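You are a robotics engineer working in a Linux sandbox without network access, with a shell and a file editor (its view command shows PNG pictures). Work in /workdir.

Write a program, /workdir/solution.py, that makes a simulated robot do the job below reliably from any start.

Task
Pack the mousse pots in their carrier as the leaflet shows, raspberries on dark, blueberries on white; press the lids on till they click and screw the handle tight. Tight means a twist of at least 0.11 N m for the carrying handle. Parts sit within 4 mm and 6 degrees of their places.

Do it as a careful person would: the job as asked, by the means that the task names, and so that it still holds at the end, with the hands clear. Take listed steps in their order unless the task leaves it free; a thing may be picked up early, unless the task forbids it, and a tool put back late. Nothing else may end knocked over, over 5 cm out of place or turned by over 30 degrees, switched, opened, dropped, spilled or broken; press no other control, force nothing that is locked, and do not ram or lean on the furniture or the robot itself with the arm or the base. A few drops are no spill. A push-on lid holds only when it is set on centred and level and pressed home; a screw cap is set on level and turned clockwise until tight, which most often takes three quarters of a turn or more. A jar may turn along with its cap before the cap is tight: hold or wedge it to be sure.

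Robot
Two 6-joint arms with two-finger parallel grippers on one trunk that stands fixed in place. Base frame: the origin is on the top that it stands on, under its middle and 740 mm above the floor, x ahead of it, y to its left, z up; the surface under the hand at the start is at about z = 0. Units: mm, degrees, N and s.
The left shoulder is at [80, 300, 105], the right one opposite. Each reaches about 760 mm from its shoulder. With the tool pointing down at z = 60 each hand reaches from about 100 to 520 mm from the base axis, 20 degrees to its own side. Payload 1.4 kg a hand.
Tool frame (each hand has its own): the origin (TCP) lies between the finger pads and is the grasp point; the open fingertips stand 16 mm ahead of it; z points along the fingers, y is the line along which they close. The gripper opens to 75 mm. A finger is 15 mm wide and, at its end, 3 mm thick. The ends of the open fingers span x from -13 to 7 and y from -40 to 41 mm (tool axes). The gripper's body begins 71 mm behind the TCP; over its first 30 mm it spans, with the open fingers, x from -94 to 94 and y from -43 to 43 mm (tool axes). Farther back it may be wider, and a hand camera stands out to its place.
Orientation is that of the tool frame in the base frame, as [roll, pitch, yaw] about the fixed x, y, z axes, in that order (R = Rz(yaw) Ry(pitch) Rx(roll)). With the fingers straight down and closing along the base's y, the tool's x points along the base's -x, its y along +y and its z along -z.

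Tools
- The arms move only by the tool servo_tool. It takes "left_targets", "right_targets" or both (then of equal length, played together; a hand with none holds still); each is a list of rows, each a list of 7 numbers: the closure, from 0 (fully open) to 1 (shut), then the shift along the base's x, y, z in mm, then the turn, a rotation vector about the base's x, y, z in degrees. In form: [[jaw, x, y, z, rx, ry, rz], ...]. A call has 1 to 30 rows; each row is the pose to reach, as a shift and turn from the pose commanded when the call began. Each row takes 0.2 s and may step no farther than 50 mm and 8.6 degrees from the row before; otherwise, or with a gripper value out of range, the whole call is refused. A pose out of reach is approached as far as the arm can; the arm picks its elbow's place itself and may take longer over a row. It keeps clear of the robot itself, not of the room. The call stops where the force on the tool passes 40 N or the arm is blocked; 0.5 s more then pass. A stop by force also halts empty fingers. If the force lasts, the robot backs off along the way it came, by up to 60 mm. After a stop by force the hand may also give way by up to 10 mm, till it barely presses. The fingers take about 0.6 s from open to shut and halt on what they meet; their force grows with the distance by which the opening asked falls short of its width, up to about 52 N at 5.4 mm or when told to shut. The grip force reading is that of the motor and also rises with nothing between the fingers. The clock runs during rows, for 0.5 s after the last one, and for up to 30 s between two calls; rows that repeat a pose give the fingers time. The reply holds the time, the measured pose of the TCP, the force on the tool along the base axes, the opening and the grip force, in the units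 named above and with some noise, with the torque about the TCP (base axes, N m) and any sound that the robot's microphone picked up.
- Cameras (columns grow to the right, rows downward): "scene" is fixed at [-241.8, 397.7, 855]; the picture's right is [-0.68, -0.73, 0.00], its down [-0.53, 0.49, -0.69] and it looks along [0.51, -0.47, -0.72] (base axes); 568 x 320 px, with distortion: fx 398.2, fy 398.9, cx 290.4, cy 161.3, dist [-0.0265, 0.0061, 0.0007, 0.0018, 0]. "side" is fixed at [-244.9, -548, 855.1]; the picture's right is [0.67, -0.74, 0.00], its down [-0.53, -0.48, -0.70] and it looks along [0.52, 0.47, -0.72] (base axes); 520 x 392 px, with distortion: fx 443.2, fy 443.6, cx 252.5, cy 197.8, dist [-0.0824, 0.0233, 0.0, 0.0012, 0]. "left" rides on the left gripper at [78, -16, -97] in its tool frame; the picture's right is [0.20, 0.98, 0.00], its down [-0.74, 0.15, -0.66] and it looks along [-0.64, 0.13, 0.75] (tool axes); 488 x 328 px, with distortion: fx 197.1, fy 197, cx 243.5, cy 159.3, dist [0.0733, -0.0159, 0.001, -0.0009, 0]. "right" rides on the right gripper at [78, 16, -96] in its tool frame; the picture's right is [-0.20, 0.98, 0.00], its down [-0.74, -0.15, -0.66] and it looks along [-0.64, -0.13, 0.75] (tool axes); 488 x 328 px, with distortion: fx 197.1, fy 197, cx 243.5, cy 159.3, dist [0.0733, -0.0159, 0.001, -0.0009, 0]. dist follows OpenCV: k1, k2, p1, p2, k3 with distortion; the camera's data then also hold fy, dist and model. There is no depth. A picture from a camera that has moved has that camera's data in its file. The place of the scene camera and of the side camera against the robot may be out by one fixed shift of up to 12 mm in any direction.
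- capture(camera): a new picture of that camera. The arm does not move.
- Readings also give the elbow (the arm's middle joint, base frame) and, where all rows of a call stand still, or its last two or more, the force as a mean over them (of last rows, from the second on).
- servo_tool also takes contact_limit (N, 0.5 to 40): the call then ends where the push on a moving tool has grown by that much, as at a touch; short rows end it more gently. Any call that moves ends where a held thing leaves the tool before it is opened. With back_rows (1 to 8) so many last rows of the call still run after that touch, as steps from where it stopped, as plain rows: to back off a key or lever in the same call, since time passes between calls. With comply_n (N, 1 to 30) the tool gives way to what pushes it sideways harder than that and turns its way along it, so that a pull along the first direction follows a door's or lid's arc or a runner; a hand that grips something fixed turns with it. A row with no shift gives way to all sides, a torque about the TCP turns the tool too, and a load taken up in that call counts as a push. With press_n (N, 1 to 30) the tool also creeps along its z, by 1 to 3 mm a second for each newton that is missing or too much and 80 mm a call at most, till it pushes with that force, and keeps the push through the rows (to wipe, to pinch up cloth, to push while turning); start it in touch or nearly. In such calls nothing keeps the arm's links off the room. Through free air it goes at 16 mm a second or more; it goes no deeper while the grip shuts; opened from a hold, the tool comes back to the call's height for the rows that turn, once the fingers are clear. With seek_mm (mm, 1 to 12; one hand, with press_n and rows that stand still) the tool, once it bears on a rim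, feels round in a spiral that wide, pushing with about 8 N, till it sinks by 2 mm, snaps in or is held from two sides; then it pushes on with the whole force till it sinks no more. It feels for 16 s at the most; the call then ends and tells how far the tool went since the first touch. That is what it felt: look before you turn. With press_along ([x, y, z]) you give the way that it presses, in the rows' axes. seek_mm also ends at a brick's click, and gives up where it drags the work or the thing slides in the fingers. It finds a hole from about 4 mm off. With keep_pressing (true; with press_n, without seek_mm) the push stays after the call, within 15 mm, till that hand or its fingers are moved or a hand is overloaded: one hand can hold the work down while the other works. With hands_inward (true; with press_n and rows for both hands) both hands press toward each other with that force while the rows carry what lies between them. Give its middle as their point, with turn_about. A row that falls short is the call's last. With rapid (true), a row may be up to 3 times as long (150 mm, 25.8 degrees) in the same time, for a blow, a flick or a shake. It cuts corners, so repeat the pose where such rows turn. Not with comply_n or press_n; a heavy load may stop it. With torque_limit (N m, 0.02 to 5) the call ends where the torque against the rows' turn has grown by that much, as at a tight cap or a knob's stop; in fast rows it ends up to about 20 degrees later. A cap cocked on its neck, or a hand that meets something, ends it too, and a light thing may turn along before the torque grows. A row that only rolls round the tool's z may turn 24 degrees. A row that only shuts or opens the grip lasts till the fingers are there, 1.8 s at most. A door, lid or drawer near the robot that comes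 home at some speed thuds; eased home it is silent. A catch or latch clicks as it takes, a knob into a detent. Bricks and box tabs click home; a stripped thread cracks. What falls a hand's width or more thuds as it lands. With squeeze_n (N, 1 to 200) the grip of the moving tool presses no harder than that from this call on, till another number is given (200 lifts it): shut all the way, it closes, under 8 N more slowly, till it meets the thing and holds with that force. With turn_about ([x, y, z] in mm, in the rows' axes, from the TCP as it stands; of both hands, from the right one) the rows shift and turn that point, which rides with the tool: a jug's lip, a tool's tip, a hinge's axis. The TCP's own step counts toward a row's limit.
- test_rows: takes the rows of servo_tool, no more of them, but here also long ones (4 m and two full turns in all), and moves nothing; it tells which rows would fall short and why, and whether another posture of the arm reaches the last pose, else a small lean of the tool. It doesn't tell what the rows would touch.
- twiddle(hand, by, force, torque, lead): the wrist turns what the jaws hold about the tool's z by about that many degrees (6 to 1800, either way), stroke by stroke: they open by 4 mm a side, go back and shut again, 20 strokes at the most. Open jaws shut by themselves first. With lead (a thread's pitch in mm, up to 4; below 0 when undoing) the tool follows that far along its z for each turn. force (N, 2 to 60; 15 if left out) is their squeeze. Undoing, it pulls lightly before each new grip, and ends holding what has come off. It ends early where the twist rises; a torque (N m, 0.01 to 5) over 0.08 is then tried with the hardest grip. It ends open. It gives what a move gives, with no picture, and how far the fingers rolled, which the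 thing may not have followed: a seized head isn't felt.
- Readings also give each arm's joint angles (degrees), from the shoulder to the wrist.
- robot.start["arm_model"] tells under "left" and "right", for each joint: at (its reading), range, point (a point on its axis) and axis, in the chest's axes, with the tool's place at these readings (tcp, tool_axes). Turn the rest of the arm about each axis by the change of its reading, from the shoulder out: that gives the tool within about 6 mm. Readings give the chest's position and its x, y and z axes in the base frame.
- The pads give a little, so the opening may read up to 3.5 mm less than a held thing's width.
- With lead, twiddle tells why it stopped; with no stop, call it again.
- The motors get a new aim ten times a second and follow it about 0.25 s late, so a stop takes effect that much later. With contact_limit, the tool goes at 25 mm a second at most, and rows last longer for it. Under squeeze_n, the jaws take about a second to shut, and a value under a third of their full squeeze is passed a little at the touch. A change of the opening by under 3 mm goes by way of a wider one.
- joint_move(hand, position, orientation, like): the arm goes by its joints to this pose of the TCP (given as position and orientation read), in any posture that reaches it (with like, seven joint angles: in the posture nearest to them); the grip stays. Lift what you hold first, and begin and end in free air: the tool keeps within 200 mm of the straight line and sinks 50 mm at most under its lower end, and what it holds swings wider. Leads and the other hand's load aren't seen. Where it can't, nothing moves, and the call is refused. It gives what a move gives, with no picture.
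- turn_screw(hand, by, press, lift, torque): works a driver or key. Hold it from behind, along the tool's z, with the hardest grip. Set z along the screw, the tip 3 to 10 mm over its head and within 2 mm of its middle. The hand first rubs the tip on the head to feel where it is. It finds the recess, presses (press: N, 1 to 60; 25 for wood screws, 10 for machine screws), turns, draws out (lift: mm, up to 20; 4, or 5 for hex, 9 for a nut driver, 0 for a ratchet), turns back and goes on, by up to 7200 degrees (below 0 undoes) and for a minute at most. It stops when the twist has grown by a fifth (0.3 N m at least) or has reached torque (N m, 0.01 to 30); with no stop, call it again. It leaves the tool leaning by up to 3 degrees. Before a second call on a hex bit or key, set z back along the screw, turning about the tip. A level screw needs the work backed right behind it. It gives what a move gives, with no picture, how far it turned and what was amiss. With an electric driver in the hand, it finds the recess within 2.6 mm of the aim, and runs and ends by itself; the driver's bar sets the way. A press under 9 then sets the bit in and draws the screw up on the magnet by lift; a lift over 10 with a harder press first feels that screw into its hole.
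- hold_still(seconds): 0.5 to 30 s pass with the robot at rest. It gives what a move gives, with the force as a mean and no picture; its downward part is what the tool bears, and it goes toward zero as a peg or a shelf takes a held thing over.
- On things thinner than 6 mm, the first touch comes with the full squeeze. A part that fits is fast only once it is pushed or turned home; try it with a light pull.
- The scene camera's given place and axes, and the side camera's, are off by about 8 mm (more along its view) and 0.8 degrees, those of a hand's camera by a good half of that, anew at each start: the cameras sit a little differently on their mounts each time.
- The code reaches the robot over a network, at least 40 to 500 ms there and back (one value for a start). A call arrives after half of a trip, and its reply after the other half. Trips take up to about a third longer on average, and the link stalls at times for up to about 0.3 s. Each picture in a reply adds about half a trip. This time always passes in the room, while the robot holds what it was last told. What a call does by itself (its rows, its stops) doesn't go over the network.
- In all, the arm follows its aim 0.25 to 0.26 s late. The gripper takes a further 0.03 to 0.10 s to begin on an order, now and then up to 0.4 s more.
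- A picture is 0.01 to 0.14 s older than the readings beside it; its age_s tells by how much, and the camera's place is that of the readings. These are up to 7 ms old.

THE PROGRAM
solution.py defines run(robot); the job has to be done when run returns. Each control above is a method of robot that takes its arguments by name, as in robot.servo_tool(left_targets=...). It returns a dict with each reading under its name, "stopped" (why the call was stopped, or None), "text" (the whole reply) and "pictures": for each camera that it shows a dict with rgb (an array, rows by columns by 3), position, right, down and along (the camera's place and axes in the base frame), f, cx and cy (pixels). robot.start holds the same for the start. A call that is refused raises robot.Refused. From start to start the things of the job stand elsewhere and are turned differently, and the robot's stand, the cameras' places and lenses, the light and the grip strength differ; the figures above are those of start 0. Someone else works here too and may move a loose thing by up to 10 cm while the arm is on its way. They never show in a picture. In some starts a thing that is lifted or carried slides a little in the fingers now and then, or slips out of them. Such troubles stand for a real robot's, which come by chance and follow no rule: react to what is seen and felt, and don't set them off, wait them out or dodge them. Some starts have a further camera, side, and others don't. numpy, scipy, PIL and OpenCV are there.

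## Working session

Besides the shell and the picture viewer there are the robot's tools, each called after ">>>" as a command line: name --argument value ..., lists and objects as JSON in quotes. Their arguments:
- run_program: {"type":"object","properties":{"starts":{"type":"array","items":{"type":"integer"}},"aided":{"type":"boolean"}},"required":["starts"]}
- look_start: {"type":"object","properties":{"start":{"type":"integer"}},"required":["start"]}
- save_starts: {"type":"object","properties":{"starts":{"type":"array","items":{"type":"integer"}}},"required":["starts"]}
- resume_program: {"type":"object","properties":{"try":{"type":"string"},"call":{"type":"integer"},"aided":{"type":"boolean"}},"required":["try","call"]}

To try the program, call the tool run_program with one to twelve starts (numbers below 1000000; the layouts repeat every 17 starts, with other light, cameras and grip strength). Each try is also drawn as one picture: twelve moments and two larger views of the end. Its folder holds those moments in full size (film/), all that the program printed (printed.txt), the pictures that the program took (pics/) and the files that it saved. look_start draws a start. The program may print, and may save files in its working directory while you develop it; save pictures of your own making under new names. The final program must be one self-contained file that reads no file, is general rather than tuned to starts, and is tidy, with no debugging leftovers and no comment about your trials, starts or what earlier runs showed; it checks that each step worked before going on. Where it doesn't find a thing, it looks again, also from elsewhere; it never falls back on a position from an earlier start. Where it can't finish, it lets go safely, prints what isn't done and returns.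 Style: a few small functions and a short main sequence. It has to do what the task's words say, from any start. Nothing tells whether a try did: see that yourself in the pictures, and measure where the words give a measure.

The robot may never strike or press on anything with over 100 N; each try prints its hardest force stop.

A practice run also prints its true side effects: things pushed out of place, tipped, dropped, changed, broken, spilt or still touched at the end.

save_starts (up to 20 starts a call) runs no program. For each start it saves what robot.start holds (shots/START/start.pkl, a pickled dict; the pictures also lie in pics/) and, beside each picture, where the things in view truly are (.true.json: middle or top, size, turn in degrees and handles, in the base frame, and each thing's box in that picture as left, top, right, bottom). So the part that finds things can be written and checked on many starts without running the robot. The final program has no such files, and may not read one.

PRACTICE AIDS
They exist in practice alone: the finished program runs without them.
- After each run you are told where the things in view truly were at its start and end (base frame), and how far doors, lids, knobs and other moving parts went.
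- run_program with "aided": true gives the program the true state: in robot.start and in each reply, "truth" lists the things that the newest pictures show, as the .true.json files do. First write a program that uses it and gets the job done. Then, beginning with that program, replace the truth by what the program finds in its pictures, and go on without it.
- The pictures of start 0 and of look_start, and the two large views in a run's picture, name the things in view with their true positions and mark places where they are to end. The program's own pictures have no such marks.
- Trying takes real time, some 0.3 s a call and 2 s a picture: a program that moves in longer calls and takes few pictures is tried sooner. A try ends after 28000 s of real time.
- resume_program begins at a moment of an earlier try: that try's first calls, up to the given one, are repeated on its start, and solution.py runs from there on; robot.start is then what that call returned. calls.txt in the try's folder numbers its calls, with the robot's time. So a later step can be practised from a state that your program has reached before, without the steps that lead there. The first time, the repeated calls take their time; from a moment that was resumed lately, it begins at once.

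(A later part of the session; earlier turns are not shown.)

```bash
cd /workdir; cat n/h_plan.py; cat n/c_arm.py
```

```text
# ---------------------------------------------------------------- planning

# grasp: the tool in the thing's frame; goal: the thing's new pose; final: whether that is its seat.
Move = namedtuple("Move", "arm thing grasp opening goal final")
DICE = np.random.default_rng(0)
SPINS = np.array([turn(z=yaw) for yaw in range(0, 360, 10)])
GRIPS = [(22, 0, 0), (14, 0, 0), (12, 2, 1), (12, -2, 1), (8, 0, 1), (10, 4, 2.5), (10, -4, 2.5),
         (10, 0, 4.5), (8, 6, 4), (8, -6, 4), (8, 7, 5.5), (8, -6, 5.5), (10, 0, 7.5)]


def letting_go(width):
    """The opening that frees a thing; any wider and the fingers would wedge in a pot's mouth."""
    return max(1.22 * width, 18)


def efforts(arm, poses, opening, without=None, rise=HOVER):
    """How awkward each pose is for a hand; infinite where it is out of reach or hemmed in."""
    costs = np.full(len(poses), np.inf)
    for i, T in enumerate(poses):
        if T[2, 2] < -0.3 and abs(T[2, 1]) < 0.5:
            q, high = arm.joints_for(T), arm.joints_for(lifted(T, rise))
            slack = min(margin(q), margin(high))
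            if slack > 2:
                slant = 10 * (1 + T[2, :3] @ (0.26, 0, 0.97))
                elbow = (STEADY_ELBOW / min(q[2], high[2])) ** 6 + (min(q[1], 0) / 42) ** 4
                costs[i] = 2 / slack + slant + elbow + (q[4] / 45) ** 2 + (q[5] / 75) ** 2
    within = np.flatnonzero(costs < np.inf)
    if len(within):
        gaps = arm.gaps([poses[i] for i in within], opening, without)
        costs[within] += np.where(gaps.min(1) > 0, 0.2 * np.exp(-abs(gaps) / 6).sum(1) / np.size(opening), np.inf)
    return costs


def cheapest(costs, n):
    return [i for i in np.argsort(costs)[:n] if costs[i] < np.inf]


def first_reached(arms, poses, costs):
    """The arm and the pose that cost least and have a clear way, or twice None; costs holds a row for each arm."""
    for i in cheapest(np.ravel(costs), 100):
        arm, T = arms[i // len(poses)], poses[i % len(poses)]
        if arm.reaches(T):
            return arm, T
    return None, None


def look_at(arms, point, height, before, thing=None):
    """A list of one view of a point, with the TCP at a height and from another side than those before, or of none."""
    poses, costs = [], []
    for yaw, lean, aside in product(range(0, 360, 15), (-20, -10, 0, 10, 20, 30, 45), (0, 1)):
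        T = tool((0, 0, height), yaw, lean)
        eye, ray = apply(T, (78, 0, -97)), (T @ turn(y=lean / 8 - 22 + 7 * aside))[:3, 2]
        sight = ray * (point[2] - eye[2]) / ray[2]
        poses.append(shift(*(point - sight - eye)) @ T)
        again = sum(5 * np.exp(-(norm(point - sight - view.pose[:3, 3]) / 70) ** 2) for view in before)
        hidden = arms[0].scene.clearance(point - np.geomspace(9, 140, 12)[None, :, None] * sight / norm(sight), thing) < 8
        costs.append(again + 0.7 * hidden.sum() + norm(sight) / 60 + aside)
    costs = [efforts(arm, poses, 75, rise=0) + costs + (abs(arm.q - PARKED).max() < 10) for arm in arms]
    arm, T = first_reached(arms, poses, costs)
    if not arm:
        return []
    arm.opening = 75
    arm.visit(T)
    return [arm.look(thing)]


def free_spots(scene):
    """The roomiest level spot of each part of the board, with its distance from all things."""
    points = apply(scene.board, np.dstack([*np.mgrid[-125:126:14, -335:336:12], np.zeros((18, 56))]))
    room = np.minimum(box_distance(abs(apply(inv(scene.carrier), points)[..., :2]) - 88), 100)
    for thing in scene.things:
        room = np.minimum(room, thing.distance(points))
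    parts = [np.s_[i:i + 9, j:j + 8] for i in (0, 9) for j in range(0, 56, 8)]
    return [(points[part].reshape(-1, 3)[room[part].argmax()], room[part].max()) for part in parts if room[part].max() > 50]


def goals(scene, thing):
    """Where a thing may go, as (place, attitude, penalty): its seat, or a free spot to be gripped anew from."""
    if 0 in thing.spec.tips and ("berry" not in thing.kind or tilt(thing.pose) < 10):
        yield scene.carrier @ thing.seat, np.eye(4), 0
    nearer = shoulder("left" if scene.carrier[1, 3] > 0 else "right")
    for (point, room), tip in product(free_spots(scene), thing.spec.tips):
        detour = max(norm(point - nearer) - 430, 0) / 30 + norm(point - thing.middle) / 300 + (100 - room) / 40
        for signed in {tip, -tip}:
            yield shift(*point), resting(thing.kind, (0, 0), 0, signed), 6 + thing.attempts + detour + tip / 6


def easiest_move(arms, thing, places, whim, room, aside, short):
    """The easiest way to grip a thing and set it down.

    The fingers open by `room` more than its width, and close `aside` of and `short` of the usual place on it.
    """
    spec, queue, puts = thing.spec, [], {}
    closing = spec.width + np.linspace(0, room, 3)
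    for a, lean in product(range(2), range(-180, 180, 5)):
        grasp = tool((0, 0, spec.grip), 0, lean) @ shift(aside, 0, -spec.depth - short)
        poses = thing.pose @ SPINS @ grasp
        costs = efforts(arms[a], poses, closing, None if spec in BY_STEM else thing) + poses[:, :3, 0] @ whim[a]
        stud_unseen = max(inv(lifted(grasp))[0, 3] - 62, 0) / 6 * (thing.kind == "handle")
        queue += [(costs[i] + (place[2] or stud_unseen), a, lean, p, i, -1, grasp)
                  for i in cheapest(costs, 8) for p, place in enumerate(places)]
    heapq.heapify(queue)
    arms[0].barred, arms[1].barred = [], []
    while queue:
        cost, a, lean, p, i, j, grasp = heapq.heappop(queue)
        arm, (place, attitude, penalty) = arms[a], places[p]
        if j < 0:
            if (a, lean, p) not in puts:
                puts[a, lean, p] = efforts(arm, place @ SPINS @ attitude @ grasp, letting_go(spec.width), thing)
            for j in cheapest(puts[a, lean, p], 8):
                heapq.heappush(queue, (cost + puts[a, lean, p][j], a, lean, p, i, j, grasp))
            continue
        move = Move(arm, thing, SPINS[i] @ grasp, spec.width + room, place @ SPINS[j] @ attitude @ inv(SPINS[i]), not penalty)
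        if all(arm.reaches(lifted(T @ move.grasp), T @ move.grasp, play=4 - short / 2) for T in (thing.pose, move.goal)):
            print(f' plan {arm.hand} cost {cost:.1f} lean {lean} room {room} inset {aside},{short} goal {move.goal[:3,3].round()} tip {tilt(attitude):.0f} n {len(puts)}', *[arm.joints_for(T @ move.grasp).round() for T in (thing.pose, move.goal)])  #D
            return move


def plan(scene, arms, thing):
    """A move for a thing: with a narrower or shallower grip where it is hemmed in, and another one after a failure."""
    whim = DICE.normal(0, min(thing.failures, 4), (2, 3))
    specs = [KINDS[thing.kind]] + BY_STEM * (thing.kind == "handle" and tilt(thing.pose) > 20)
    for grip, thing.spec in product(GRIPS, specs):
        if grip not in GRIPS[:2] and "berry" in thing.kind:  # however it lies, it can be lifted clear like an upright one
            thing.pose = shift(*thing.middle) @ shift(z=-thing.spec.middle)
        else:
            places = list(goals(scene, thing))
        if move := easiest_move(arms, thing, places, whim, *grip):
            return move
    raise Trouble(f"there is no way to grip the {thing.kind}")


# ---------------------------------------------------------------- arms

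FRICTION = np.array([0.17, 0.55, 0.4, 0.25, 0.28, 0.3])  # how far each joint trails its aim
# The readings' errors, their mean and spread: joint zeros, sag of two joints, the tool's and the base's pose.
ERROR_MEAN = {hand: np.r_[np.zeros(6), 0.45, 0.25, -0.1, -0.27 * side, 0, 0.18 * side, -0.3, 0, -0.7, 0, 0, 0, -0.7, 0]
              for hand, side in SIDE.items()}
ERROR_SPREAD = np.r_[0.3, 0.3, 0.4, 2.5, 2.5, 2.5, 0.3, 0.4, 0.4, 0.3, 0.5, 0.2, 0.2, 0.2, 1, 1.3, 1, 0.2, 0.4, 0.3]
FINGERTIP = (0, 0, 16)
PARKED = np.array([0, -20, 50, 30, 0, 0.0])
ALOFT = np.array([0, -10, 85, 65, 0, 0.0])
CLEAR_HEIGHT = 150  # nothing that stands loose on the table is as high
HOVER = 45
STEADY_ELBOW = 52  # with a straighter elbow a loaded arm sways


class Trouble(Exception):
    """A step did not work."""


class Mishap(Trouble):
    """A step went so wrong that packed things may have been knocked."""


def hand_balls(hand, openings):
    """Centres and radii of balls that cover the fingers at each opening, the gripper's body, the camera and the wrist."""
    edges = [[(6, 2.5, 14, 0), (5.7, 3.6, 5, 1), (5, 6, -14, 3), (3, 19, -49, 6), (3, 19, -66, 6)],
             [(-6.5, 2.5, 13.5, 0), (-12.5, 3, 5.5, 1), (-22, 4, -8, 3), (-37, 6, -29, 6), (-68, 12, -68, 12)]]
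    finger = np.vstack([(0, 2.5, 16, 0), *(np.linspace(a, b, 3, False) for edge in edges for a, b in zip(edge, edge[1:]))])
    jaws = [(finger + (0, opening / 2, 0, 0)) * (1, side, 1, 1) for opening in np.atleast_1d(openings) for side in (1, -1)]
    body = [*product((-84, 0), range(-88, 89, 22), [-74], [14]), *product([-44], (-66, 0, 66), [-100], [40])]
    rest = [(78, -16 * SIDE[hand], -97, 28), (40, 0, -105, 22), (-44, 0, -125, 45), (-44, 0, -170, 50)]
    balls = np.vstack([*jaws, body, rest])
    return balls[:, :3], balls[:, 3]


def lifted(T, height=HOVER):
    """A tool pose moved upward, along the faces of the fingers."""
    up = (0, 0, 1) - T[2, 1] * T[:3, 1]
    return shift(*up * height / norm(up)) @ T


class Arm:
    """One arm with its camera, moved in true poses: its readings are corrected by `errors`."""

    def __init__(self, robot, hand):
        self.robot, self.hand, self.clicks = robot, hand, 0
        self.read(robot.start)
        self.home = self.aim = self.q
        self.opening, self.barred = 75, []
        self.held = self.in_hand = self.origin = None
        self.scene = self.other = self.board_hue = None
        self.mount = inv(forward(hand, self.q)) @ camera_pose(robot.start["pictures"][hand])
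        self.set_errors(0)

    def read(self, reply):
        T = shift(*reply[self.hand + "_position"])
        T[:3, :3] = Rotation.from_euler("xyz", reply[self.hand + "_orientation"], degrees=True).as_matrix()
        self.q = inverse(self.hand, T)
        self.width, self.force = reply[self.hand + "_grip_width"], reply[self.hand + "_ft_force"]
        self.clicks += reply.get("heard", "").count("snap") - reply.get("heard", "").count("pop")
        self.reply = reply

    def set_errors(self, scaled):
        self.errors = e = ERROR_MEAN[self.hand] + scaled * ERROR_SPREAD
        read, bent = (forward(self.hand, q)[:3, 3] for q in (self.home, self.home + self.bend(self.home)))
        self.tool_error = from_vector(e[8:14])
        self.base_error = shift(*read) @ from_vector(e[14:]) @ shift(*-bent)

    def bend(self, q):
        s = np.sin(link_angles(q))
        return self.errors[:6] + [0, self.errors[6] * (s @ (1, 0.5, 0.15)), 0, self.errors[7] * s[2], 0, 0]

    def pose_at(self, q):
        return self.base_error @ forward(self.hand, q + self.bend(q)) @ self.tool_error

    def joints_for(self, T):
        q = inverse(self.hand, inv(self.base_error) @ T @ inv(self.tool_error))
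        return q - self.bend(q - self.errors[:6])

    @property
    def pose(self):
        return self.pose_at(self.q)

    @property
    def span(self):
        return max(self.width, self.opening)

    def rows(self, aims):
        start = forward(self.hand, self.aim)
        poses = [forward(self.hand, q) for q in aims]
        jaw = 1 - self.opening / 75
        return np.array([[jaw, *(T - start)[:3, 3], *to_vector(T @ inv(start))[3:]] for T in poses])

    def send(self, control, aims, **options):
        try:
            return control(**{self.hand + "_targets": self.rows(aims).tolist()}, **options)
        except self.robot.Refused as refusal:
            raise Trouble(f"the robot refuses a move ({refusal})")

    def command(self, aims, **options):
        """Sends joint aims as they are; tells whether all of them were played."""
        steps = np.diff(self.rows([self.aim, aims[0]]), axis=0)[0]
        aims = [*between([self.aim, aims[0]], 1 + int(max(norm(steps[1:4]) / 45, norm(steps[4:]) / 8))), *aims[1:]]
        for i in range(0, len(aims), 30):
            part = aims[i:i + 30]
            self.read(self.send(self.robot.servo_tool, part, **options))
            if self.held:
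                self.check_hold()
            if self.reply["stopped"] or "out of reach" in self.reply["text"]:
                self.aim = self.q
                return False
            self.aim = part[-1]
        return True

    def check_hold(self):
        thing = self.held
        if self.width < 0.6 * thing.spec.width:
            self.aim, self.held, thing.score = self.q, None, 0
            raise Mishap(f"the {thing.kind} slipped out of the fingers")
        thing.pose = self.pose @ self.in_hand

    def follow(self, path, **options):
        """Goes through joint angles, each joint aiming ahead by what its friction holds it back."""
        if min(map(margin, path)) < -2:
            raise Trouble(f"a pose is beyond the {self.hand} arm's reach")
        lead = np.clip(self.aim - self.q, -1.2 * FRICTION, 1.2 * FRICTION)
        self.aim, aims = self.q + lead, []
        for before, q in zip([self.q, *path], path):
            lead = np.clip(lead + 2 * (q - before), -FRICTION, FRICTION)
            aims.append(q + lead)
        return self.command(aims, **options)

    def line(self, T, step=30, **options):
        """Goes straight to a pose, by at most step mm a row."""
        start = self.pose
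        way = to_vector(inv(start) @ T)
        n = math.ceil(1.6 * max(norm(way[:3]) / step, norm(way[3:]) / 7) + 1e-6)
        return self.follow([self.joints_for(start @ from_vector(way * t)) for t in ease(n)], **options)

    def swing(self, q):
        """Goes to joint angles with all joints turning evenly."""
        poses = [forward(self.hand, stop) for stop in np.linspace(self.q, q, 11)]
        steps = np.array([to_vector(inv(a) @ b) for a, b in zip(poses, poses[1:])])
        n = math.ceil(16 * max(norm(steps[:, :3], axis=1).max() / 42, norm(steps[:, 3:], axis=1).max() / 7) + 1e-6)
        played = self.follow([self.q + (q - self.q) * t for t in ease(n)])
        if norm((self.pose - self.pose_at(q))[:3, 3]) > (45 if played else 25):
            raise Trouble(f"the {self.hand} arm was held up on its way")

    def raised(self, T):
        """The pose above T that is clear of everything, leaned and moved outward as far as the reach demands."""
        low = apply(T, FINGERTIP)
        if self.held:
            low[2] = min(low[2], bottom(self.held.kind, T @ self.in_hand))
        up = shift(z=max(0, CLEAR_HEIGHT - low[2], CLEAR_HEIGHT + 25 - T[2, 3]))
        outward = shift(*low) @ turn(z=self.joints_for(T)[0])
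        elbow = min(STEADY_ELBOW, self.joints_for(T)[2]) * bool(self.held)
        best, widest = T, -np.inf
        for lean, out in sorted(product(range(0, 75, 3), range(0, 151, 25)), key=sum):
            high = up @ outward @ shift(out) @ turn(y=-lean) @ inv(outward) @ T
            q = self.joints_for(high)
            if margin(q) > 2 and q[2] >= elbow:
                gap = self.gaps([high], self.span).min() if self.scene else np.inf
                if gap > 10:
                    return high
                if gap > widest:
                    best, widest = high, gap
        return best

    def gaps(self, poses, opening, without=None):
        """For each pose, how far each ball of the hand and forearm and each point of the load stays from everything."""
        centres, radii = hand_balls(self.hand, opening)
        if self.held:
            load = np.vstack([apply(self.in_hand, points[::8]) for points, _ in SHAPES[self.held.kind]])
            centres, radii, without = np.vstack([centres, load]), np.r_[radii, np.full(len(load), 3)], self.held
        points = np.array([np.vstack([apply(T, centres), forearm(self.hand, self.joints_for(T))]) for T in poses])
        return self.scene.clearance(points, without) - np.r_[radii, 40, 40, 40]

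    def route(self, T, *beyond):
        """The stops on a clear way to T, if it leads on beyond: straight if short, else over all and round what is tall."""
        up, over, end, *beyond = map(self.joints_for, (self.raised(self.pose), self.raised(T), T, *beyond))
        inward = -SIDE[self.hand]
        detours = [[], [(over[0], up)], [(up[0], over)], [((up[0] + over[0]) / 2, ALOFT)],
                   [(up[0], ALOFT), (over[0], ALOFT)], [(0, up), (0, ALOFT), (0, over)]]
        detours += [[(q[0] + swerve * inward, q) for q in (up, over)] for swerve in (15, 30)]
        routes = [[up, *(np.r_[facing, q[1:]] for facing, q in detour), over, end] for detour in detours]
        if self.scene:
            routes = [[end]] * bool(norm((self.pose - T)[:2, 3]) < (15 if self.held else 120)) + routes
            gaps = [self.gaps(map(self.pose_at, between([self.q, *stops], 10)), self.span).min() for stops in routes]
            least = min(self.gaps([self.pose, T], self.span).min() - 3, 0 if beyond else -8 if self.held else -15)
            routes = [routes[i] for i in np.argsort(-np.minimum(gaps, 15), kind="stable") if gaps[i] > least]
        for stops in routes:
            aims = [*between([self.q, *stops], 25 // len(stops)), *beyond]
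            if "fall short" not in self.send(self.robot.test_rows, aims)["text"]:
                return stops

    def reaches(self, *poses, play=3):
        """Whether the way through these poses is clear, with some play at its end."""
        end = self.joints_for(poses[-1])
        if any(abs(end - q).max() < 4 for q in self.barred):
            return False
        self.other.park()
        if self.route(*poses, *(shift(-play, side * play, -play) @ poses[-1] for side in (1, -1))):
            return True
        self.barred.append(end)
        return False

    def travel(self, T):
        stops = self.route(T)
        if not stops:
            raise Trouble(f"the {self.hand} arm finds no clear way")
        for stop in stops:
            if abs(stop - self.q).max() > 2:
                self.swing(stop)

    def park(self):
        if abs(self.q - PARKED).max() > 10:
            self.travel(self.pose_at(PARKED))

    def visit(self, T):
        self.other.park()
        self.travel(T)
        self.barred = []

    def error(self, T):
        """How far the TCP, or the foot of the held thing, is from where it would be at T."""
        return ((self.pose - T) @ (self.in_hand if self.held else np.eye(4)))[:3, 3]

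    def settle(self, T):
        """Corrects what is left of the way to a pose, and gives way if that makes the hand press on something."""
        for _ in range(5):
            if not 0.7 < norm(self.error(T) * (1, 1, 0.7)) < 10:
                break
            self.follow([self.joints_for(T)] * 2)
            if norm(self.force) > 5.5:
                say(self, 'PUSH', T)  #D
                self.follow([self.joints_for(shift(*np.clip(self.force, -8, 8)) @ self.pose)] * 2)
                break

    def align(self, T):
        self.line(T, 15)
        self.settle(T)
        say(self, 'entry', T)  #D

    def feel(self, T, limit=8):
        """Creeps to a pose, or till something holds the hand up; gives how far above it the hand stays."""
        for _ in range(2):
            if self.line(T, 6, contact_limit=limit):
                break
        short = self.error(T)[2]
        if short > 4:
            self.command([self.q])
        return short

    def grip(self, opening, **options):
        self.opening = opening
        self.command([self.aim] * 3, **options)

    def look(self, thing=None):
        self.read(self.robot.hold_still(seconds=0.5))
        picture = self.robot.capture(camera=self.hand)["pictures"][self.hand]
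        view = View(picture, self.pose @ self.mount)
        view.arm, view.q = self, self.q
        view.free[212:] = 0
        view.hide(fingers(self.width), self.pose)
        if self.held:
            view.hide(SHAPES[self.held.kind], self.held.pose)
        if thing:
            view.columns = self.scene.columns(without=thing)
        return view
```

```bash
cd /workdir; cat n/a_geo.py n/b_vis.py n/g_cal.py; cat n/exp/chaos.py
```

```text
"""Packs the mousse pots, berries and lids into their carrier and screws its handle on.

Poses are 4x4 matrices in mm, angles are in degrees.  A thing's frame lies in the middle
of its foot with z along its axis; the carrier's lies in the middle of its top.
"""
import heapq
import math
from collections import namedtuple
from contextlib import suppress
from itertools import product

import cv2
import numpy as np
from numpy.linalg import inv, norm
from scipy import ndimage
from scipy.linalg import block_diag
from scipy.optimize import least_squares
from scipy.spatial.transform import Rotation

# ---------------------------------------------------------------- geometry

SIDE = {"left": 1, "right": -1}
LIMITS = np.array([[-148, 148], [-88, 118], [26, 175], [-88, 88], [-88, 88], [-118, 118]])
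LINKS = np.array([264, 252.2, 74])
ELBOW_CRANK = 13.77
WRIST_TO_TCP = (44, 0, 166.4)
DOWN = np.diag([-1.0, 1, -1, 1])


def shift(x=0, y=0, z=0):
    T = np.eye(4)
    T[:3, 3] = x, y, z
    return T


def turn(x=0, y=0, z=0):
    T = np.eye(4)
    T[:3, :3] = cv2.Rodrigues(np.radians([x, y, z]))[0]
    return T


def from_vector(v):
    return shift(*v[:3]) @ turn(*v[3:])


def to_vector(T):
    return np.r_[T[:3, 3], Rotation.from_matrix(T[:3, :3]).as_rotvec(degrees=True)]


def apply(T, points):
    return np.asarray(points, float) @ T[:3, :3].T + T[:3, 3]


def tilt(T):
    return math.degrees(math.acos(np.clip(T[2, 2], -1, 1)))


def heading(v):
    return math.degrees(math.atan2(v[1], v[0]))


def tool(point, yaw, lean=0):
    """Tool at the point with its fingers down, swung by lean toward the heading yaw."""
    return shift(*point) @ turn(z=yaw) @ turn(y=-lean) @ DOWN


def shoulder(hand):
    return np.array([60, 300 * SIDE[hand], 105.0])


def link_angles(q):
    return np.radians([q[1], q[1] + q[2] - ELBOW_CRANK, q[1] + q[2] + q[3]])


def forward(hand, q):
    a = link_angles(q)
    wrist = shift(*shoulder(hand)) @ turn(z=q[0]) @ shift(20 + LINKS @ np.sin(a), 0, LINKS @ np.cos(a))
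    return wrist @ turn(y=sum(q[1:4])) @ turn(x=-q[4]) @ turn(z=q[5]) @ shift(*WRIST_TO_TCP)


def forearm(hand, q):
    """The elbow, the bend just beyond it and the far end of the forearm."""
    a = np.radians([q[1], q[1] + q[2] - 90, q[1] + q[2]])
    links = np.c_[np.sin(a), 0 * a, np.cos(a)] * [[LINKS[0]], [60], [245]]
    return apply(shift(*shoulder(hand)) @ turn(z=q[0]) @ shift(20), links.cumsum(0))


def inverse(hand, T):
    """Joint angles for a tool pose; the elbow is past its limit where the arm is too short."""
    w = T[:3, 3] - T[:3, :3] @ WRIST_TO_TCP - shoulder(hand)
    A = turn(z=-heading(w)) @ T
    pitch = math.atan2(A[0, 2], A[2, 2]) % (2 * math.pi)
    upper, fore, last = LINKS
    r, h = math.hypot(w[0], w[1]) - 20 - last * math.sin(pitch), w[2] - last * math.cos(pitch)
    c = min(max((r * r + h * h - upper**2 - fore**2) / (2 * upper * fore), -1), 1)
    q2 = math.atan2(r, h) - math.atan2(fore * math.sqrt(1 - c * c), upper + fore * c)
    q3 = math.acos(c) + math.radians(ELBOW_CRANK)
    q5, q6 = math.asin(min(max(A[1, 2], -1), 1)), math.atan2(A[1, 0], A[1, 1])
    return np.degrees([math.atan2(w[1], w[0]), q2, q3, pitch - q2 - q3, q5, q6])


def margin(q):
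    """Degrees left to the nearest joint limit."""
    return min((q - LIMITS[:, 0]).min(), (LIMITS[:, 1] - q).min())


def between(stops, n):
    return np.vstack([np.linspace(a, b, n + 1)[1:] for a, b in zip(stops, stops[1:])])


def ease(n):
    return (1 - np.cos(np.pi * np.arange(1, n + 1) / n)) / 2


# ---------------------------------------------------------------- shapes
# A shape is a list of convex parts: their points, and how R, G and B change from outside to inside.
# A part without a colour only hides what is behind it.

DARK = (-0.33, -0.33, -0.33)
MAPLE = (0, 0.7, 0)
GOLD = (0.35, -0.1, -0.35)
RIM = (-0.25, 0.4, -1.2)
GLASS = (-0.9, 0, 1.35)
DOME = (-0.25, -0.1, 0.95)
BROWN = (-0.05, -0.65, 0)
CREAM = (0.65, 0.65, 0)
RED = (0.35, -0.65, 0.33)
BLUE = (-0.28, -0.15, 0.22)

BOARD_TOP, CARRIER_TOP = 15, 39
RING = 48
WELLS = [(49, 49), (-49, -49), (49, -49), (-49, 49)]


def lathe(*rings, centre=(0, 0)):
    a = np.linspace(0, 2 * np.pi, RING, endpoint=False)
    return np.vstack([np.c_[r * np.cos(a), r * np.sin(a), 0 * a] + (*centre, z) for r, z in rings])


def pot(mousse, mouth):
    return [(lathe((24.6, 0), (26.5, 50), (23.5, 58)), GLASS), (lathe((21.9, 5), (22.5, 44), (21, 50)), mousse), mouth]


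SHAPES = {
    "board": [(np.array(list(product((-160.0, 160), (-370, 370), [0]))), MAPLE)],
    "carrier": [(np.array(list(product((-88.0, 88), (-88, 88), (-24, 0)))), DARK)]
    + [(lathe((25.8, 0), centre=well), DARK) for well in WELLS],
    "stud": [(lathe((3.7, 0), (3.7, 11.5)), (0.45, 0.2, -0.45))],
    "dark pot": pot(BROWN, (lathe((19.3, 55.3)), (0.45, -0.85, -0.15))),
    "white pot": pot(CREAM, (lathe((21, 50)), (1.2, 0.4, -0.4))),
    "raspberry": [(lathe((8.2, 0), (9.6, 2.4), (10.5, 6.2), (10, 12.4), (7.2, 17), (3.2, 20)), RED)],
    "blueberry": [(lathe((5, 0), (8.9, 2.7), (10.4, 8.3), (9, 13.6), (4, 17.5)), BLUE)],
    "lid": [(lathe((27.6, 0), (25.6, 8)), RIM), (lathe((25.9, 8), (26.5, 20), (22.2, 27), (18.4, 32)), DOME)],
    "handle": [(lathe((12.6, 0), (12.6, 14.4)), GOLD), (lathe((5, 14), (5, 88)), GOLD),
               (lathe((13.6, 88.4), (17.6, 93), (17.6, 108.6), (10, 114)), BROWN)],
}
FINGER = np.array([(5.4, 0.1, 13.9), (6.4, 2.5, 14.7), (6.5, 7.6, -13.5), (6.5, 22.4, -49), (6.6, 21.5, -63.6),
                   (-6.3, 0, 13.4), (-39.5, 1.1, -26.9)])


def fingers(width):
    return [((FINGER[part] + (0, width / 2, 0)) * (1, side, 1), DARK)
            for side in (1, -1) for part in ([0, 1, 2, 5, 6], [2, 3, 4, 6])]


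# ---------------------------------------------------------------- pictures

def camera_pose(picture):
    T = shift(*picture["position"])
    T[:3, :3] = Rotation.from_matrix(np.c_[picture["right"], picture["down"], picture["along"]]).as_matrix()
    return T


class View:
    """A picture with the pose of its camera; `free` is 0 where the hand hides the scene, and `columns` hide more."""

    def __init__(self, picture, pose, any_contrast=False):
        self.picture, self.pose, self.any_contrast = picture, pose, any_contrast
        self.rgb = cv2.GaussianBlur(np.asarray(picture["rgb"], np.float32) / 255, (0, 0), 0.7)
        self.free, self.columns = np.ones(self.rgb.shape[:2], np.uint8), []

    def flat(self, points):
        seen = (points - self.pose[:3, 3]) @ self.pose[:3, :3]
        return seen[..., :2] / np.maximum(seen[..., 2:], 5)

    def pixels(self, points):
        lens, flat = self.picture, self.flat(points)
        k1, k2, p1, p2, _ = lens["dist"]
        x, y = flat[..., 0], flat[..., 1]
        r = np.minimum(x * x + y * y, 3)
        k = 1 + k1 * r + k2 * r * r
        u = x * k + 2 * p1 * x * y + p2 * (r + 2 * x * x)
        v = y * k + 2 * p2 * x * y + p1 * (r + 2 * y * y)
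        return np.stack([u * lens["f"] + lens["cx"], v * lens["fy"] + lens["cy"]], -1)

    def quality(self, points):
        """From 1 for points seen from straight above to 0 for hidden ones."""
        points = np.array(points, ndmin=3)
        back = self.pose[:3, 3] - points
        free = sample(self.free, self.pixels(points), cv2.INTER_NEAREST, cv2.BORDER_CONSTANT)
        return free * ~self.behind(self.columns, points) * (back[..., 2] / norm(back, axis=-1)) ** 2

    def hues(self, points):
        """Redness, yellowness and brightness at points, as logarithms."""
        r, g, b = np.moveaxis(np.log(sample(cv2.GaussianBlur(self.rgb, (0, 0), 1.2), self.pixels(points)) + 0.02), -1, 0)
        return np.stack([r - g, g - b, g], -1)

    def outline(self, points):
        """Evenly spaced points on the outline of a convex part, with their pixels and outward normals."""
        flat = self.flat(points) * self.picture["f"]
        ring = cv2.convexHull(flat.astype(np.float32), returnPoints=False)[:, 0]
        ring = np.r_[ring, ring[0]]
        run = np.r_[0, np.cumsum(np.minimum(norm(np.diff(flat[ring], axis=0), axis=1), 600))]
        step = max(2.5, run[-1] / 800)
        at = np.arange(step / 2, run[-1], step)
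        k = np.searchsorted(run, at) - 1
        side = points[ring[k + 1]] - points[ring[k]]
        spots = points[ring[k]] + side * ((at - run[k]) / (run[k + 1] - run[k]))[:, None]
        pixels = self.pixels(spots)
        normals = (self.pixels(spots + 0.001 * side) - pixels)[:, ::-1] * (1, -1)
        return spots, pixels, normals / (norm(normals, axis=1, keepdims=True) + 1e-12)

    def hide(self, shape, T):
        for points, _ in shape:
            ring = [self.outline(apply(T, points))[1].round().astype(np.int32)]
            cv2.fillPoly(self.free, ring, 0)
            cv2.polylines(self.free, ring, True, 0, 8)

    def faces(self, points):
        """A single ring shows only from above."""
        if len(points) != RING:
            return True
        up, back = np.cross(points[1] - points[0], points[2] - points[1]), self.pose[:3, 3] - points.mean(0)
        return up @ back > 0.3 * norm(up) * norm(back)

    def behind(self, columns, spots):
        """Which spots are hidden by upright columns, each given by two rings."""
        rays, hidden = self.pose[:3, 3] - spots, np.zeros(spots.shape[:-1], bool)
        for column in columns:
            foot, top = column.reshape(2, RING, 3).mean(1)
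            nearest = (rays * (foot - spots))[..., :2].sum(-1) / ((rays * rays)[..., :2].sum(-1) + 1e-9)
            along = np.clip(np.maximum(nearest, 0), *((end - spots)[..., 2] / rays[..., 2] for end in (foot, top)))
            hidden |= (along >= 0) & (norm((spots + along[..., None] * rays - foot)[..., :2], axis=-1) < norm(column[0] - foot))
        return hidden

    def contours(self, shape, T):
        """The visible outline points of a shape: places, pixels, normals and colour changes."""
        columns = [apply(T, points) for points, colour in shape if not colour] or self.columns
        shape = [shape[0], *(part for part in shape[1:] if part[1] and self.faces(apply(T, part[0])))]
        parts = [self.outline(apply(T, points)) for points, _ in shape]
        colours = np.repeat([colour for _, colour in shape], [len(part[0]) for part in parts], axis=0)
        spots, pixels, normals = map(np.concatenate, zip(*parts))
        seen = sample(self.free, pixels[None], cv2.INTER_NEAREST, cv2.BORDER_CONSTANT)[0] > 0
        seen &= ~self.behind(columns, spots)
        return spots[seen], pixels[seen], normals[seen], colours[seen]

    def edges(self, shape, T, reach):
        """For each outline point: the nearest edge's offset and strength, the contrast here, and how T moves it."""
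        spots, pixels, normals, colours = self.contours(shape, T)
        if not len(spots):
            return np.zeros((0, 9))
        across = np.arange(-reach - 1.5, reach + 1.6, 0.5)
        lines = pixels[:, None] + across[:, None] * normals[:, None]
        tone = sum(sample(self.rgb, lines + a * normals[:, None, ::-1] * (-1, 1)) for a in (-1, 0, 1)) / 3
        step = ((tone[:, :-4] - tone[:, 4:]) / (tone.mean(1, keepdims=True) + 0.02) * colours[:, None]).sum(-1)
        step = abs(step) if self.any_contrast else step
        before, here, after, across = step[:, :-2], step[:, 1:-1], step[:, 2:], across[3:-3]
        peaks = np.where((here >= before) & (here >= after), np.maximum(here, 0), 0)
        best = np.arange(len(spots)), (peaks * np.exp(-0.5 * (across / reach) ** 2)).argmax(1)
        fine = np.clip((before - after)[best] / ((before - 2 * here + after)[best] - 1e-9), -1, 1) / 4
        slope = ((self.pixels(spots[:, None] + 0.01 * T[:3, :3].T) - pixels[:, None]) * normals[:, None]).sum(-1) * 100
        swing = np.radians(np.cross(apply(inv(T), spots), slope))
        return np.c_[across[best[1]] + fine, peaks[best], here[:, 2 * reach], slope, swing]


def sample(image, pixels, how=cv2.INTER_LINEAR, border=cv2.BORDER_REPLICATE):
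    return cv2.remap(image, np.clip(pixels, -99, 9999).astype(np.float32), None, how, borderMode=border)


def fit(views, shape, guess, spread, axes=None, reaches=(10, 6, 3, 2, 2)):
    """Moves a shape onto edges, by about `spread` along and round the axes, each view being off by a mm or so.

    Gives its pose and a score up to 1.
    """
    axes = shift(*apply(guess, shape[0][0].mean(0))) if axes is None else axes
    shape = [(apply(inv(axes) @ guess, points), colour) for points, colour in shape]
    prior = np.diag(1 / np.square(np.r_[spread, np.ones(3 * len(views))]))
    T, slack = axes, np.zeros((len(views), 3))
    for reach in reaches:
        edges = [view.edges(shape, T @ shift(*d), reach) for view, d in zip(views, slack)]
        if sum(map(len, edges)) < 8:
            return guess, 0
        off, strength, contrast = np.vstack(edges).T[:3]
        J = np.c_[np.vstack(edges)[:, 3:], block_diag(*(e[:, 3:6] for e in edges))]
        worth = np.concatenate([np.full(len(e), 50 / (len(e) + 50)) for e in edges])
        move, moved = np.zeros(len(prior)), np.r_[to_vector(inv(axes) @ T), slack.ravel()]
        for scale in np.geomspace(reach, max(0.7, reach / 5), 5):
            weight = worth * (np.minimum(strength / 0.12, 1) / (1 + ((off - J @ move) / scale) ** 2)) ** 2
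            move = np.linalg.solve(J.T @ (J * weight[:, None]) + prior, J.T @ (weight * off) - prior @ moved)
        T, slack = T @ from_vector(move[:6]), slack + move[6:].reshape(-1, 3)
    return T @ shift(*slack.mean(0)) @ inv(axes) @ guess, np.tanh(contrast / 0.12).mean()


def best_fit(views, shape, guesses, spread, axes=None):
    """The best of a wide and a narrow search from each guess."""
    return max((fit(views, shape, guess, spread, axes, reaches)
                for guess in guesses for reaches in ((12, 7, 4, 2, 2), (4, 2, 2))), key=lambda result: result[1])


def slide(view, shape, guess, reach):
    """Coarse search: swings a shape about the camera, by up to reach pixels, to where it meets the most edges."""
    spots, _, normals, colours = view.contours(shape, guess)
    if not len(spots):
        return guess
    slopes = np.gradient(cv2.GaussianBlur(np.log(view.rgb + 0.02), (0, 0), 1.5), axis=(1, 0))
    angles = np.degrees(np.arange(-reach, reach + 1, 2) / view.picture["f"])
    swings = [view.pose @ turn(a, b) @ inv(view.pose) for a in angles for b in angles]
    pixels = np.stack([view.pixels(apply(T, spots)) for T in swings])
    step = -sum((sample(slope, pixels) * colours).sum(-1) * normals[:, k] for k, slope in enumerate(slopes))
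    return swings[np.clip(step, -0.01, 0.06).sum(1).argmax()] @ guess


# ---------------------------------------------------------------- calibration

def look_from(arm, point, yaw, roll=0):
    """A picture from high over a point, or from as near to it as the arm comes with ease."""
    away = (point - shoulder(arm.hand)) * (1, 1, 0)
    point = point + away * (np.clip(norm(away), 180, 470) / norm(away) - 1)
    arm.visit(arm.raised(tool(point, yaw) @ turn(x=roll)))
    return arm.look()


def survey(arm):
    side = SIDE[arm.hand]
    stops = (300, 240, 85), (330, 280, 10), (280, 280, -85), (240, 90, -130), (270, 90, 20)
    return [look_from(arm, np.array([x, y * side, 0]), yaw * side) for x, y, yaw in stops]


def calibrate_mount(arm):
    """Finds where the camera sits on the hand from the outline of the fingers."""
    arm.travel(tool(shoulder(arm.hand) + (300, 0, 225), 0, 60))
    view = arm.look()
    view.free[:250] = 1
    shape = fingers(75)
    guess = slide(view, shape, arm.pose, 20)
    arm.mount = inv(fit([view], shape, guess, (12, 12, 12, 7, 7, 7), guess, (12, 8, 5, 3, 2, 2))[0]) @ view.pose


def carrier_views(arm, carrier, views):
    """Looks at the carrier from several sides; gives the joint angles and its pose in the camera for each."""
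    centre, sights = carrier[:3, 3], []
    toward = heading(centre - shoulder(arm.hand))
    for yaw, back, z, roll in ((-60, 40, 0, 0), (-30, 110, 0, 12), (0, 20, 210, -12), (0, 130, 0, 0), (30, 60, 200, 12), (60, 60, 0, 0)):
        view = look_from(arm, apply(shift(*centre[:2]) @ turn(z=toward + yaw), (-back, 0, z)), toward + yaw, roll)
        shape = SHAPES["carrier"]
        seen, found = fit([view], shape, slide(view, shape, carrier, 24), (40, 40, 40, 10, 10, 10), None, (12, 8, 5, 3, 2, 2))
        print('cal', arm.hand, round(found, 2), to_vector(inv(carrier) @ seen).round(1))  #D
        if found > 0.55:
            sights.append((arm.q, inv(arm.pose) @ seen))
        views.append(view)
    return sights


def calibrate_arms(arms, sights, carrier):
    """Finds the errors of both arms' readings that make all their sights of the level carrier agree."""
    def placed(x):
        return carrier @ shift(x[0], x[1]) @ turn(z=x[2])

    def misfit(x):
        out, back = [x[3:]], inv(placed(x))
        for arm, errors in zip(arms, np.split(x[3:], 2)):
            arm.set_errors(errors)
            out += [to_vector(back @ arm.pose_at(q) @ T) / (0.6, 0.6, 0.6, 0.2, 0.2, 0.2) for q, T in sights[arm]]
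        return np.concatenate(out)

    x = least_squares(misfit, np.zeros(3 + 2 * len(ERROR_SPREAD)), method="lm", ftol=1e-3).x
    r = misfit(x)  #D
    print('calib', x.round(1), r[40:].reshape(-1, 6).std(0).round(2))  #D
    if min(map(len, sights.values())) < 4 or abs(misfit(x)).max() > 5:
        raise Trouble("the views of the carrier don't agree")
    return placed(x)


def get_bearings(arms):
    """Looks over the table with both hands, calibrates them on the carrier, and gives the scene."""
    views = []
    for arm in arms:
        arm.set_errors(0)
        if arm.pose[2, 3] < CLEAR_HEIGHT:
            arm.line(arm.raised(arm.pose), 15)
        calibrate_mount(arm)
    for arm in arms:
        views += survey(arm)
        arm.board_hue = board_hue([view for view in views if view.arm is arm])
    carrier = find_carrier(views)
    carrier = calibrate_arms(arms, {arm: carrier_views(arm, carrier, views) for arm in arms[::-1]}, carrier)
    for view in views:
        view.pose = view.arm.pose_at(view.q) @ view.arm.mount
    scene = arms[0].scene = arms[1].scene = Scene(views, carrier)
    return scene



import os
RND=np.random.default_rng(int.from_bytes(os.urandom(4),'big'))
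DROPS={12:RND.integers(2,45),int(RND.integers(8,12)):RND.integers(2,45),int(RND.integers(4,8)):RND.integers(2,45)}
_command=Arm.command
def command(self,aims,**o):
    k=self.held and ALL.index(self.held)
    if self.held and k in DROPS:
        if DROPS[k]<len(aims):
            n=DROPS.pop(k); R=self.rows(aims[:n+1]); R[-1:,0]=1-(self.width+12)/75; R=np.vstack([R,R[-1]])
            self.read(self.robot.servo_tool(**{self.hand+'_targets':R.tolist()})); self.aim=self.q
            print('Trying DROP',self.held.kind,self.pose[:3,3].round()); self.width=0; self.check_hold()
        DROPS[k]-=len(aims)
    return _command(self,aims,**o)
Arm.command=command
ALL=[]; _ns=note_scene
def note_scene(scene): ALL[:]=scene.things; _ns(scene)
def give_up(scene,thing):
    print('Stopped: GIVE UP',thing.kind)
    if thing.kind=='handle': raise KeyError
    scene.things.remove(thing)
_seek=seek
def seek(scene,arms,thing):
    try: return _seek(scene,arms,thing)
    except Trouble as e:
        if "be found" in str(e): thing.failures=9
        raise
```

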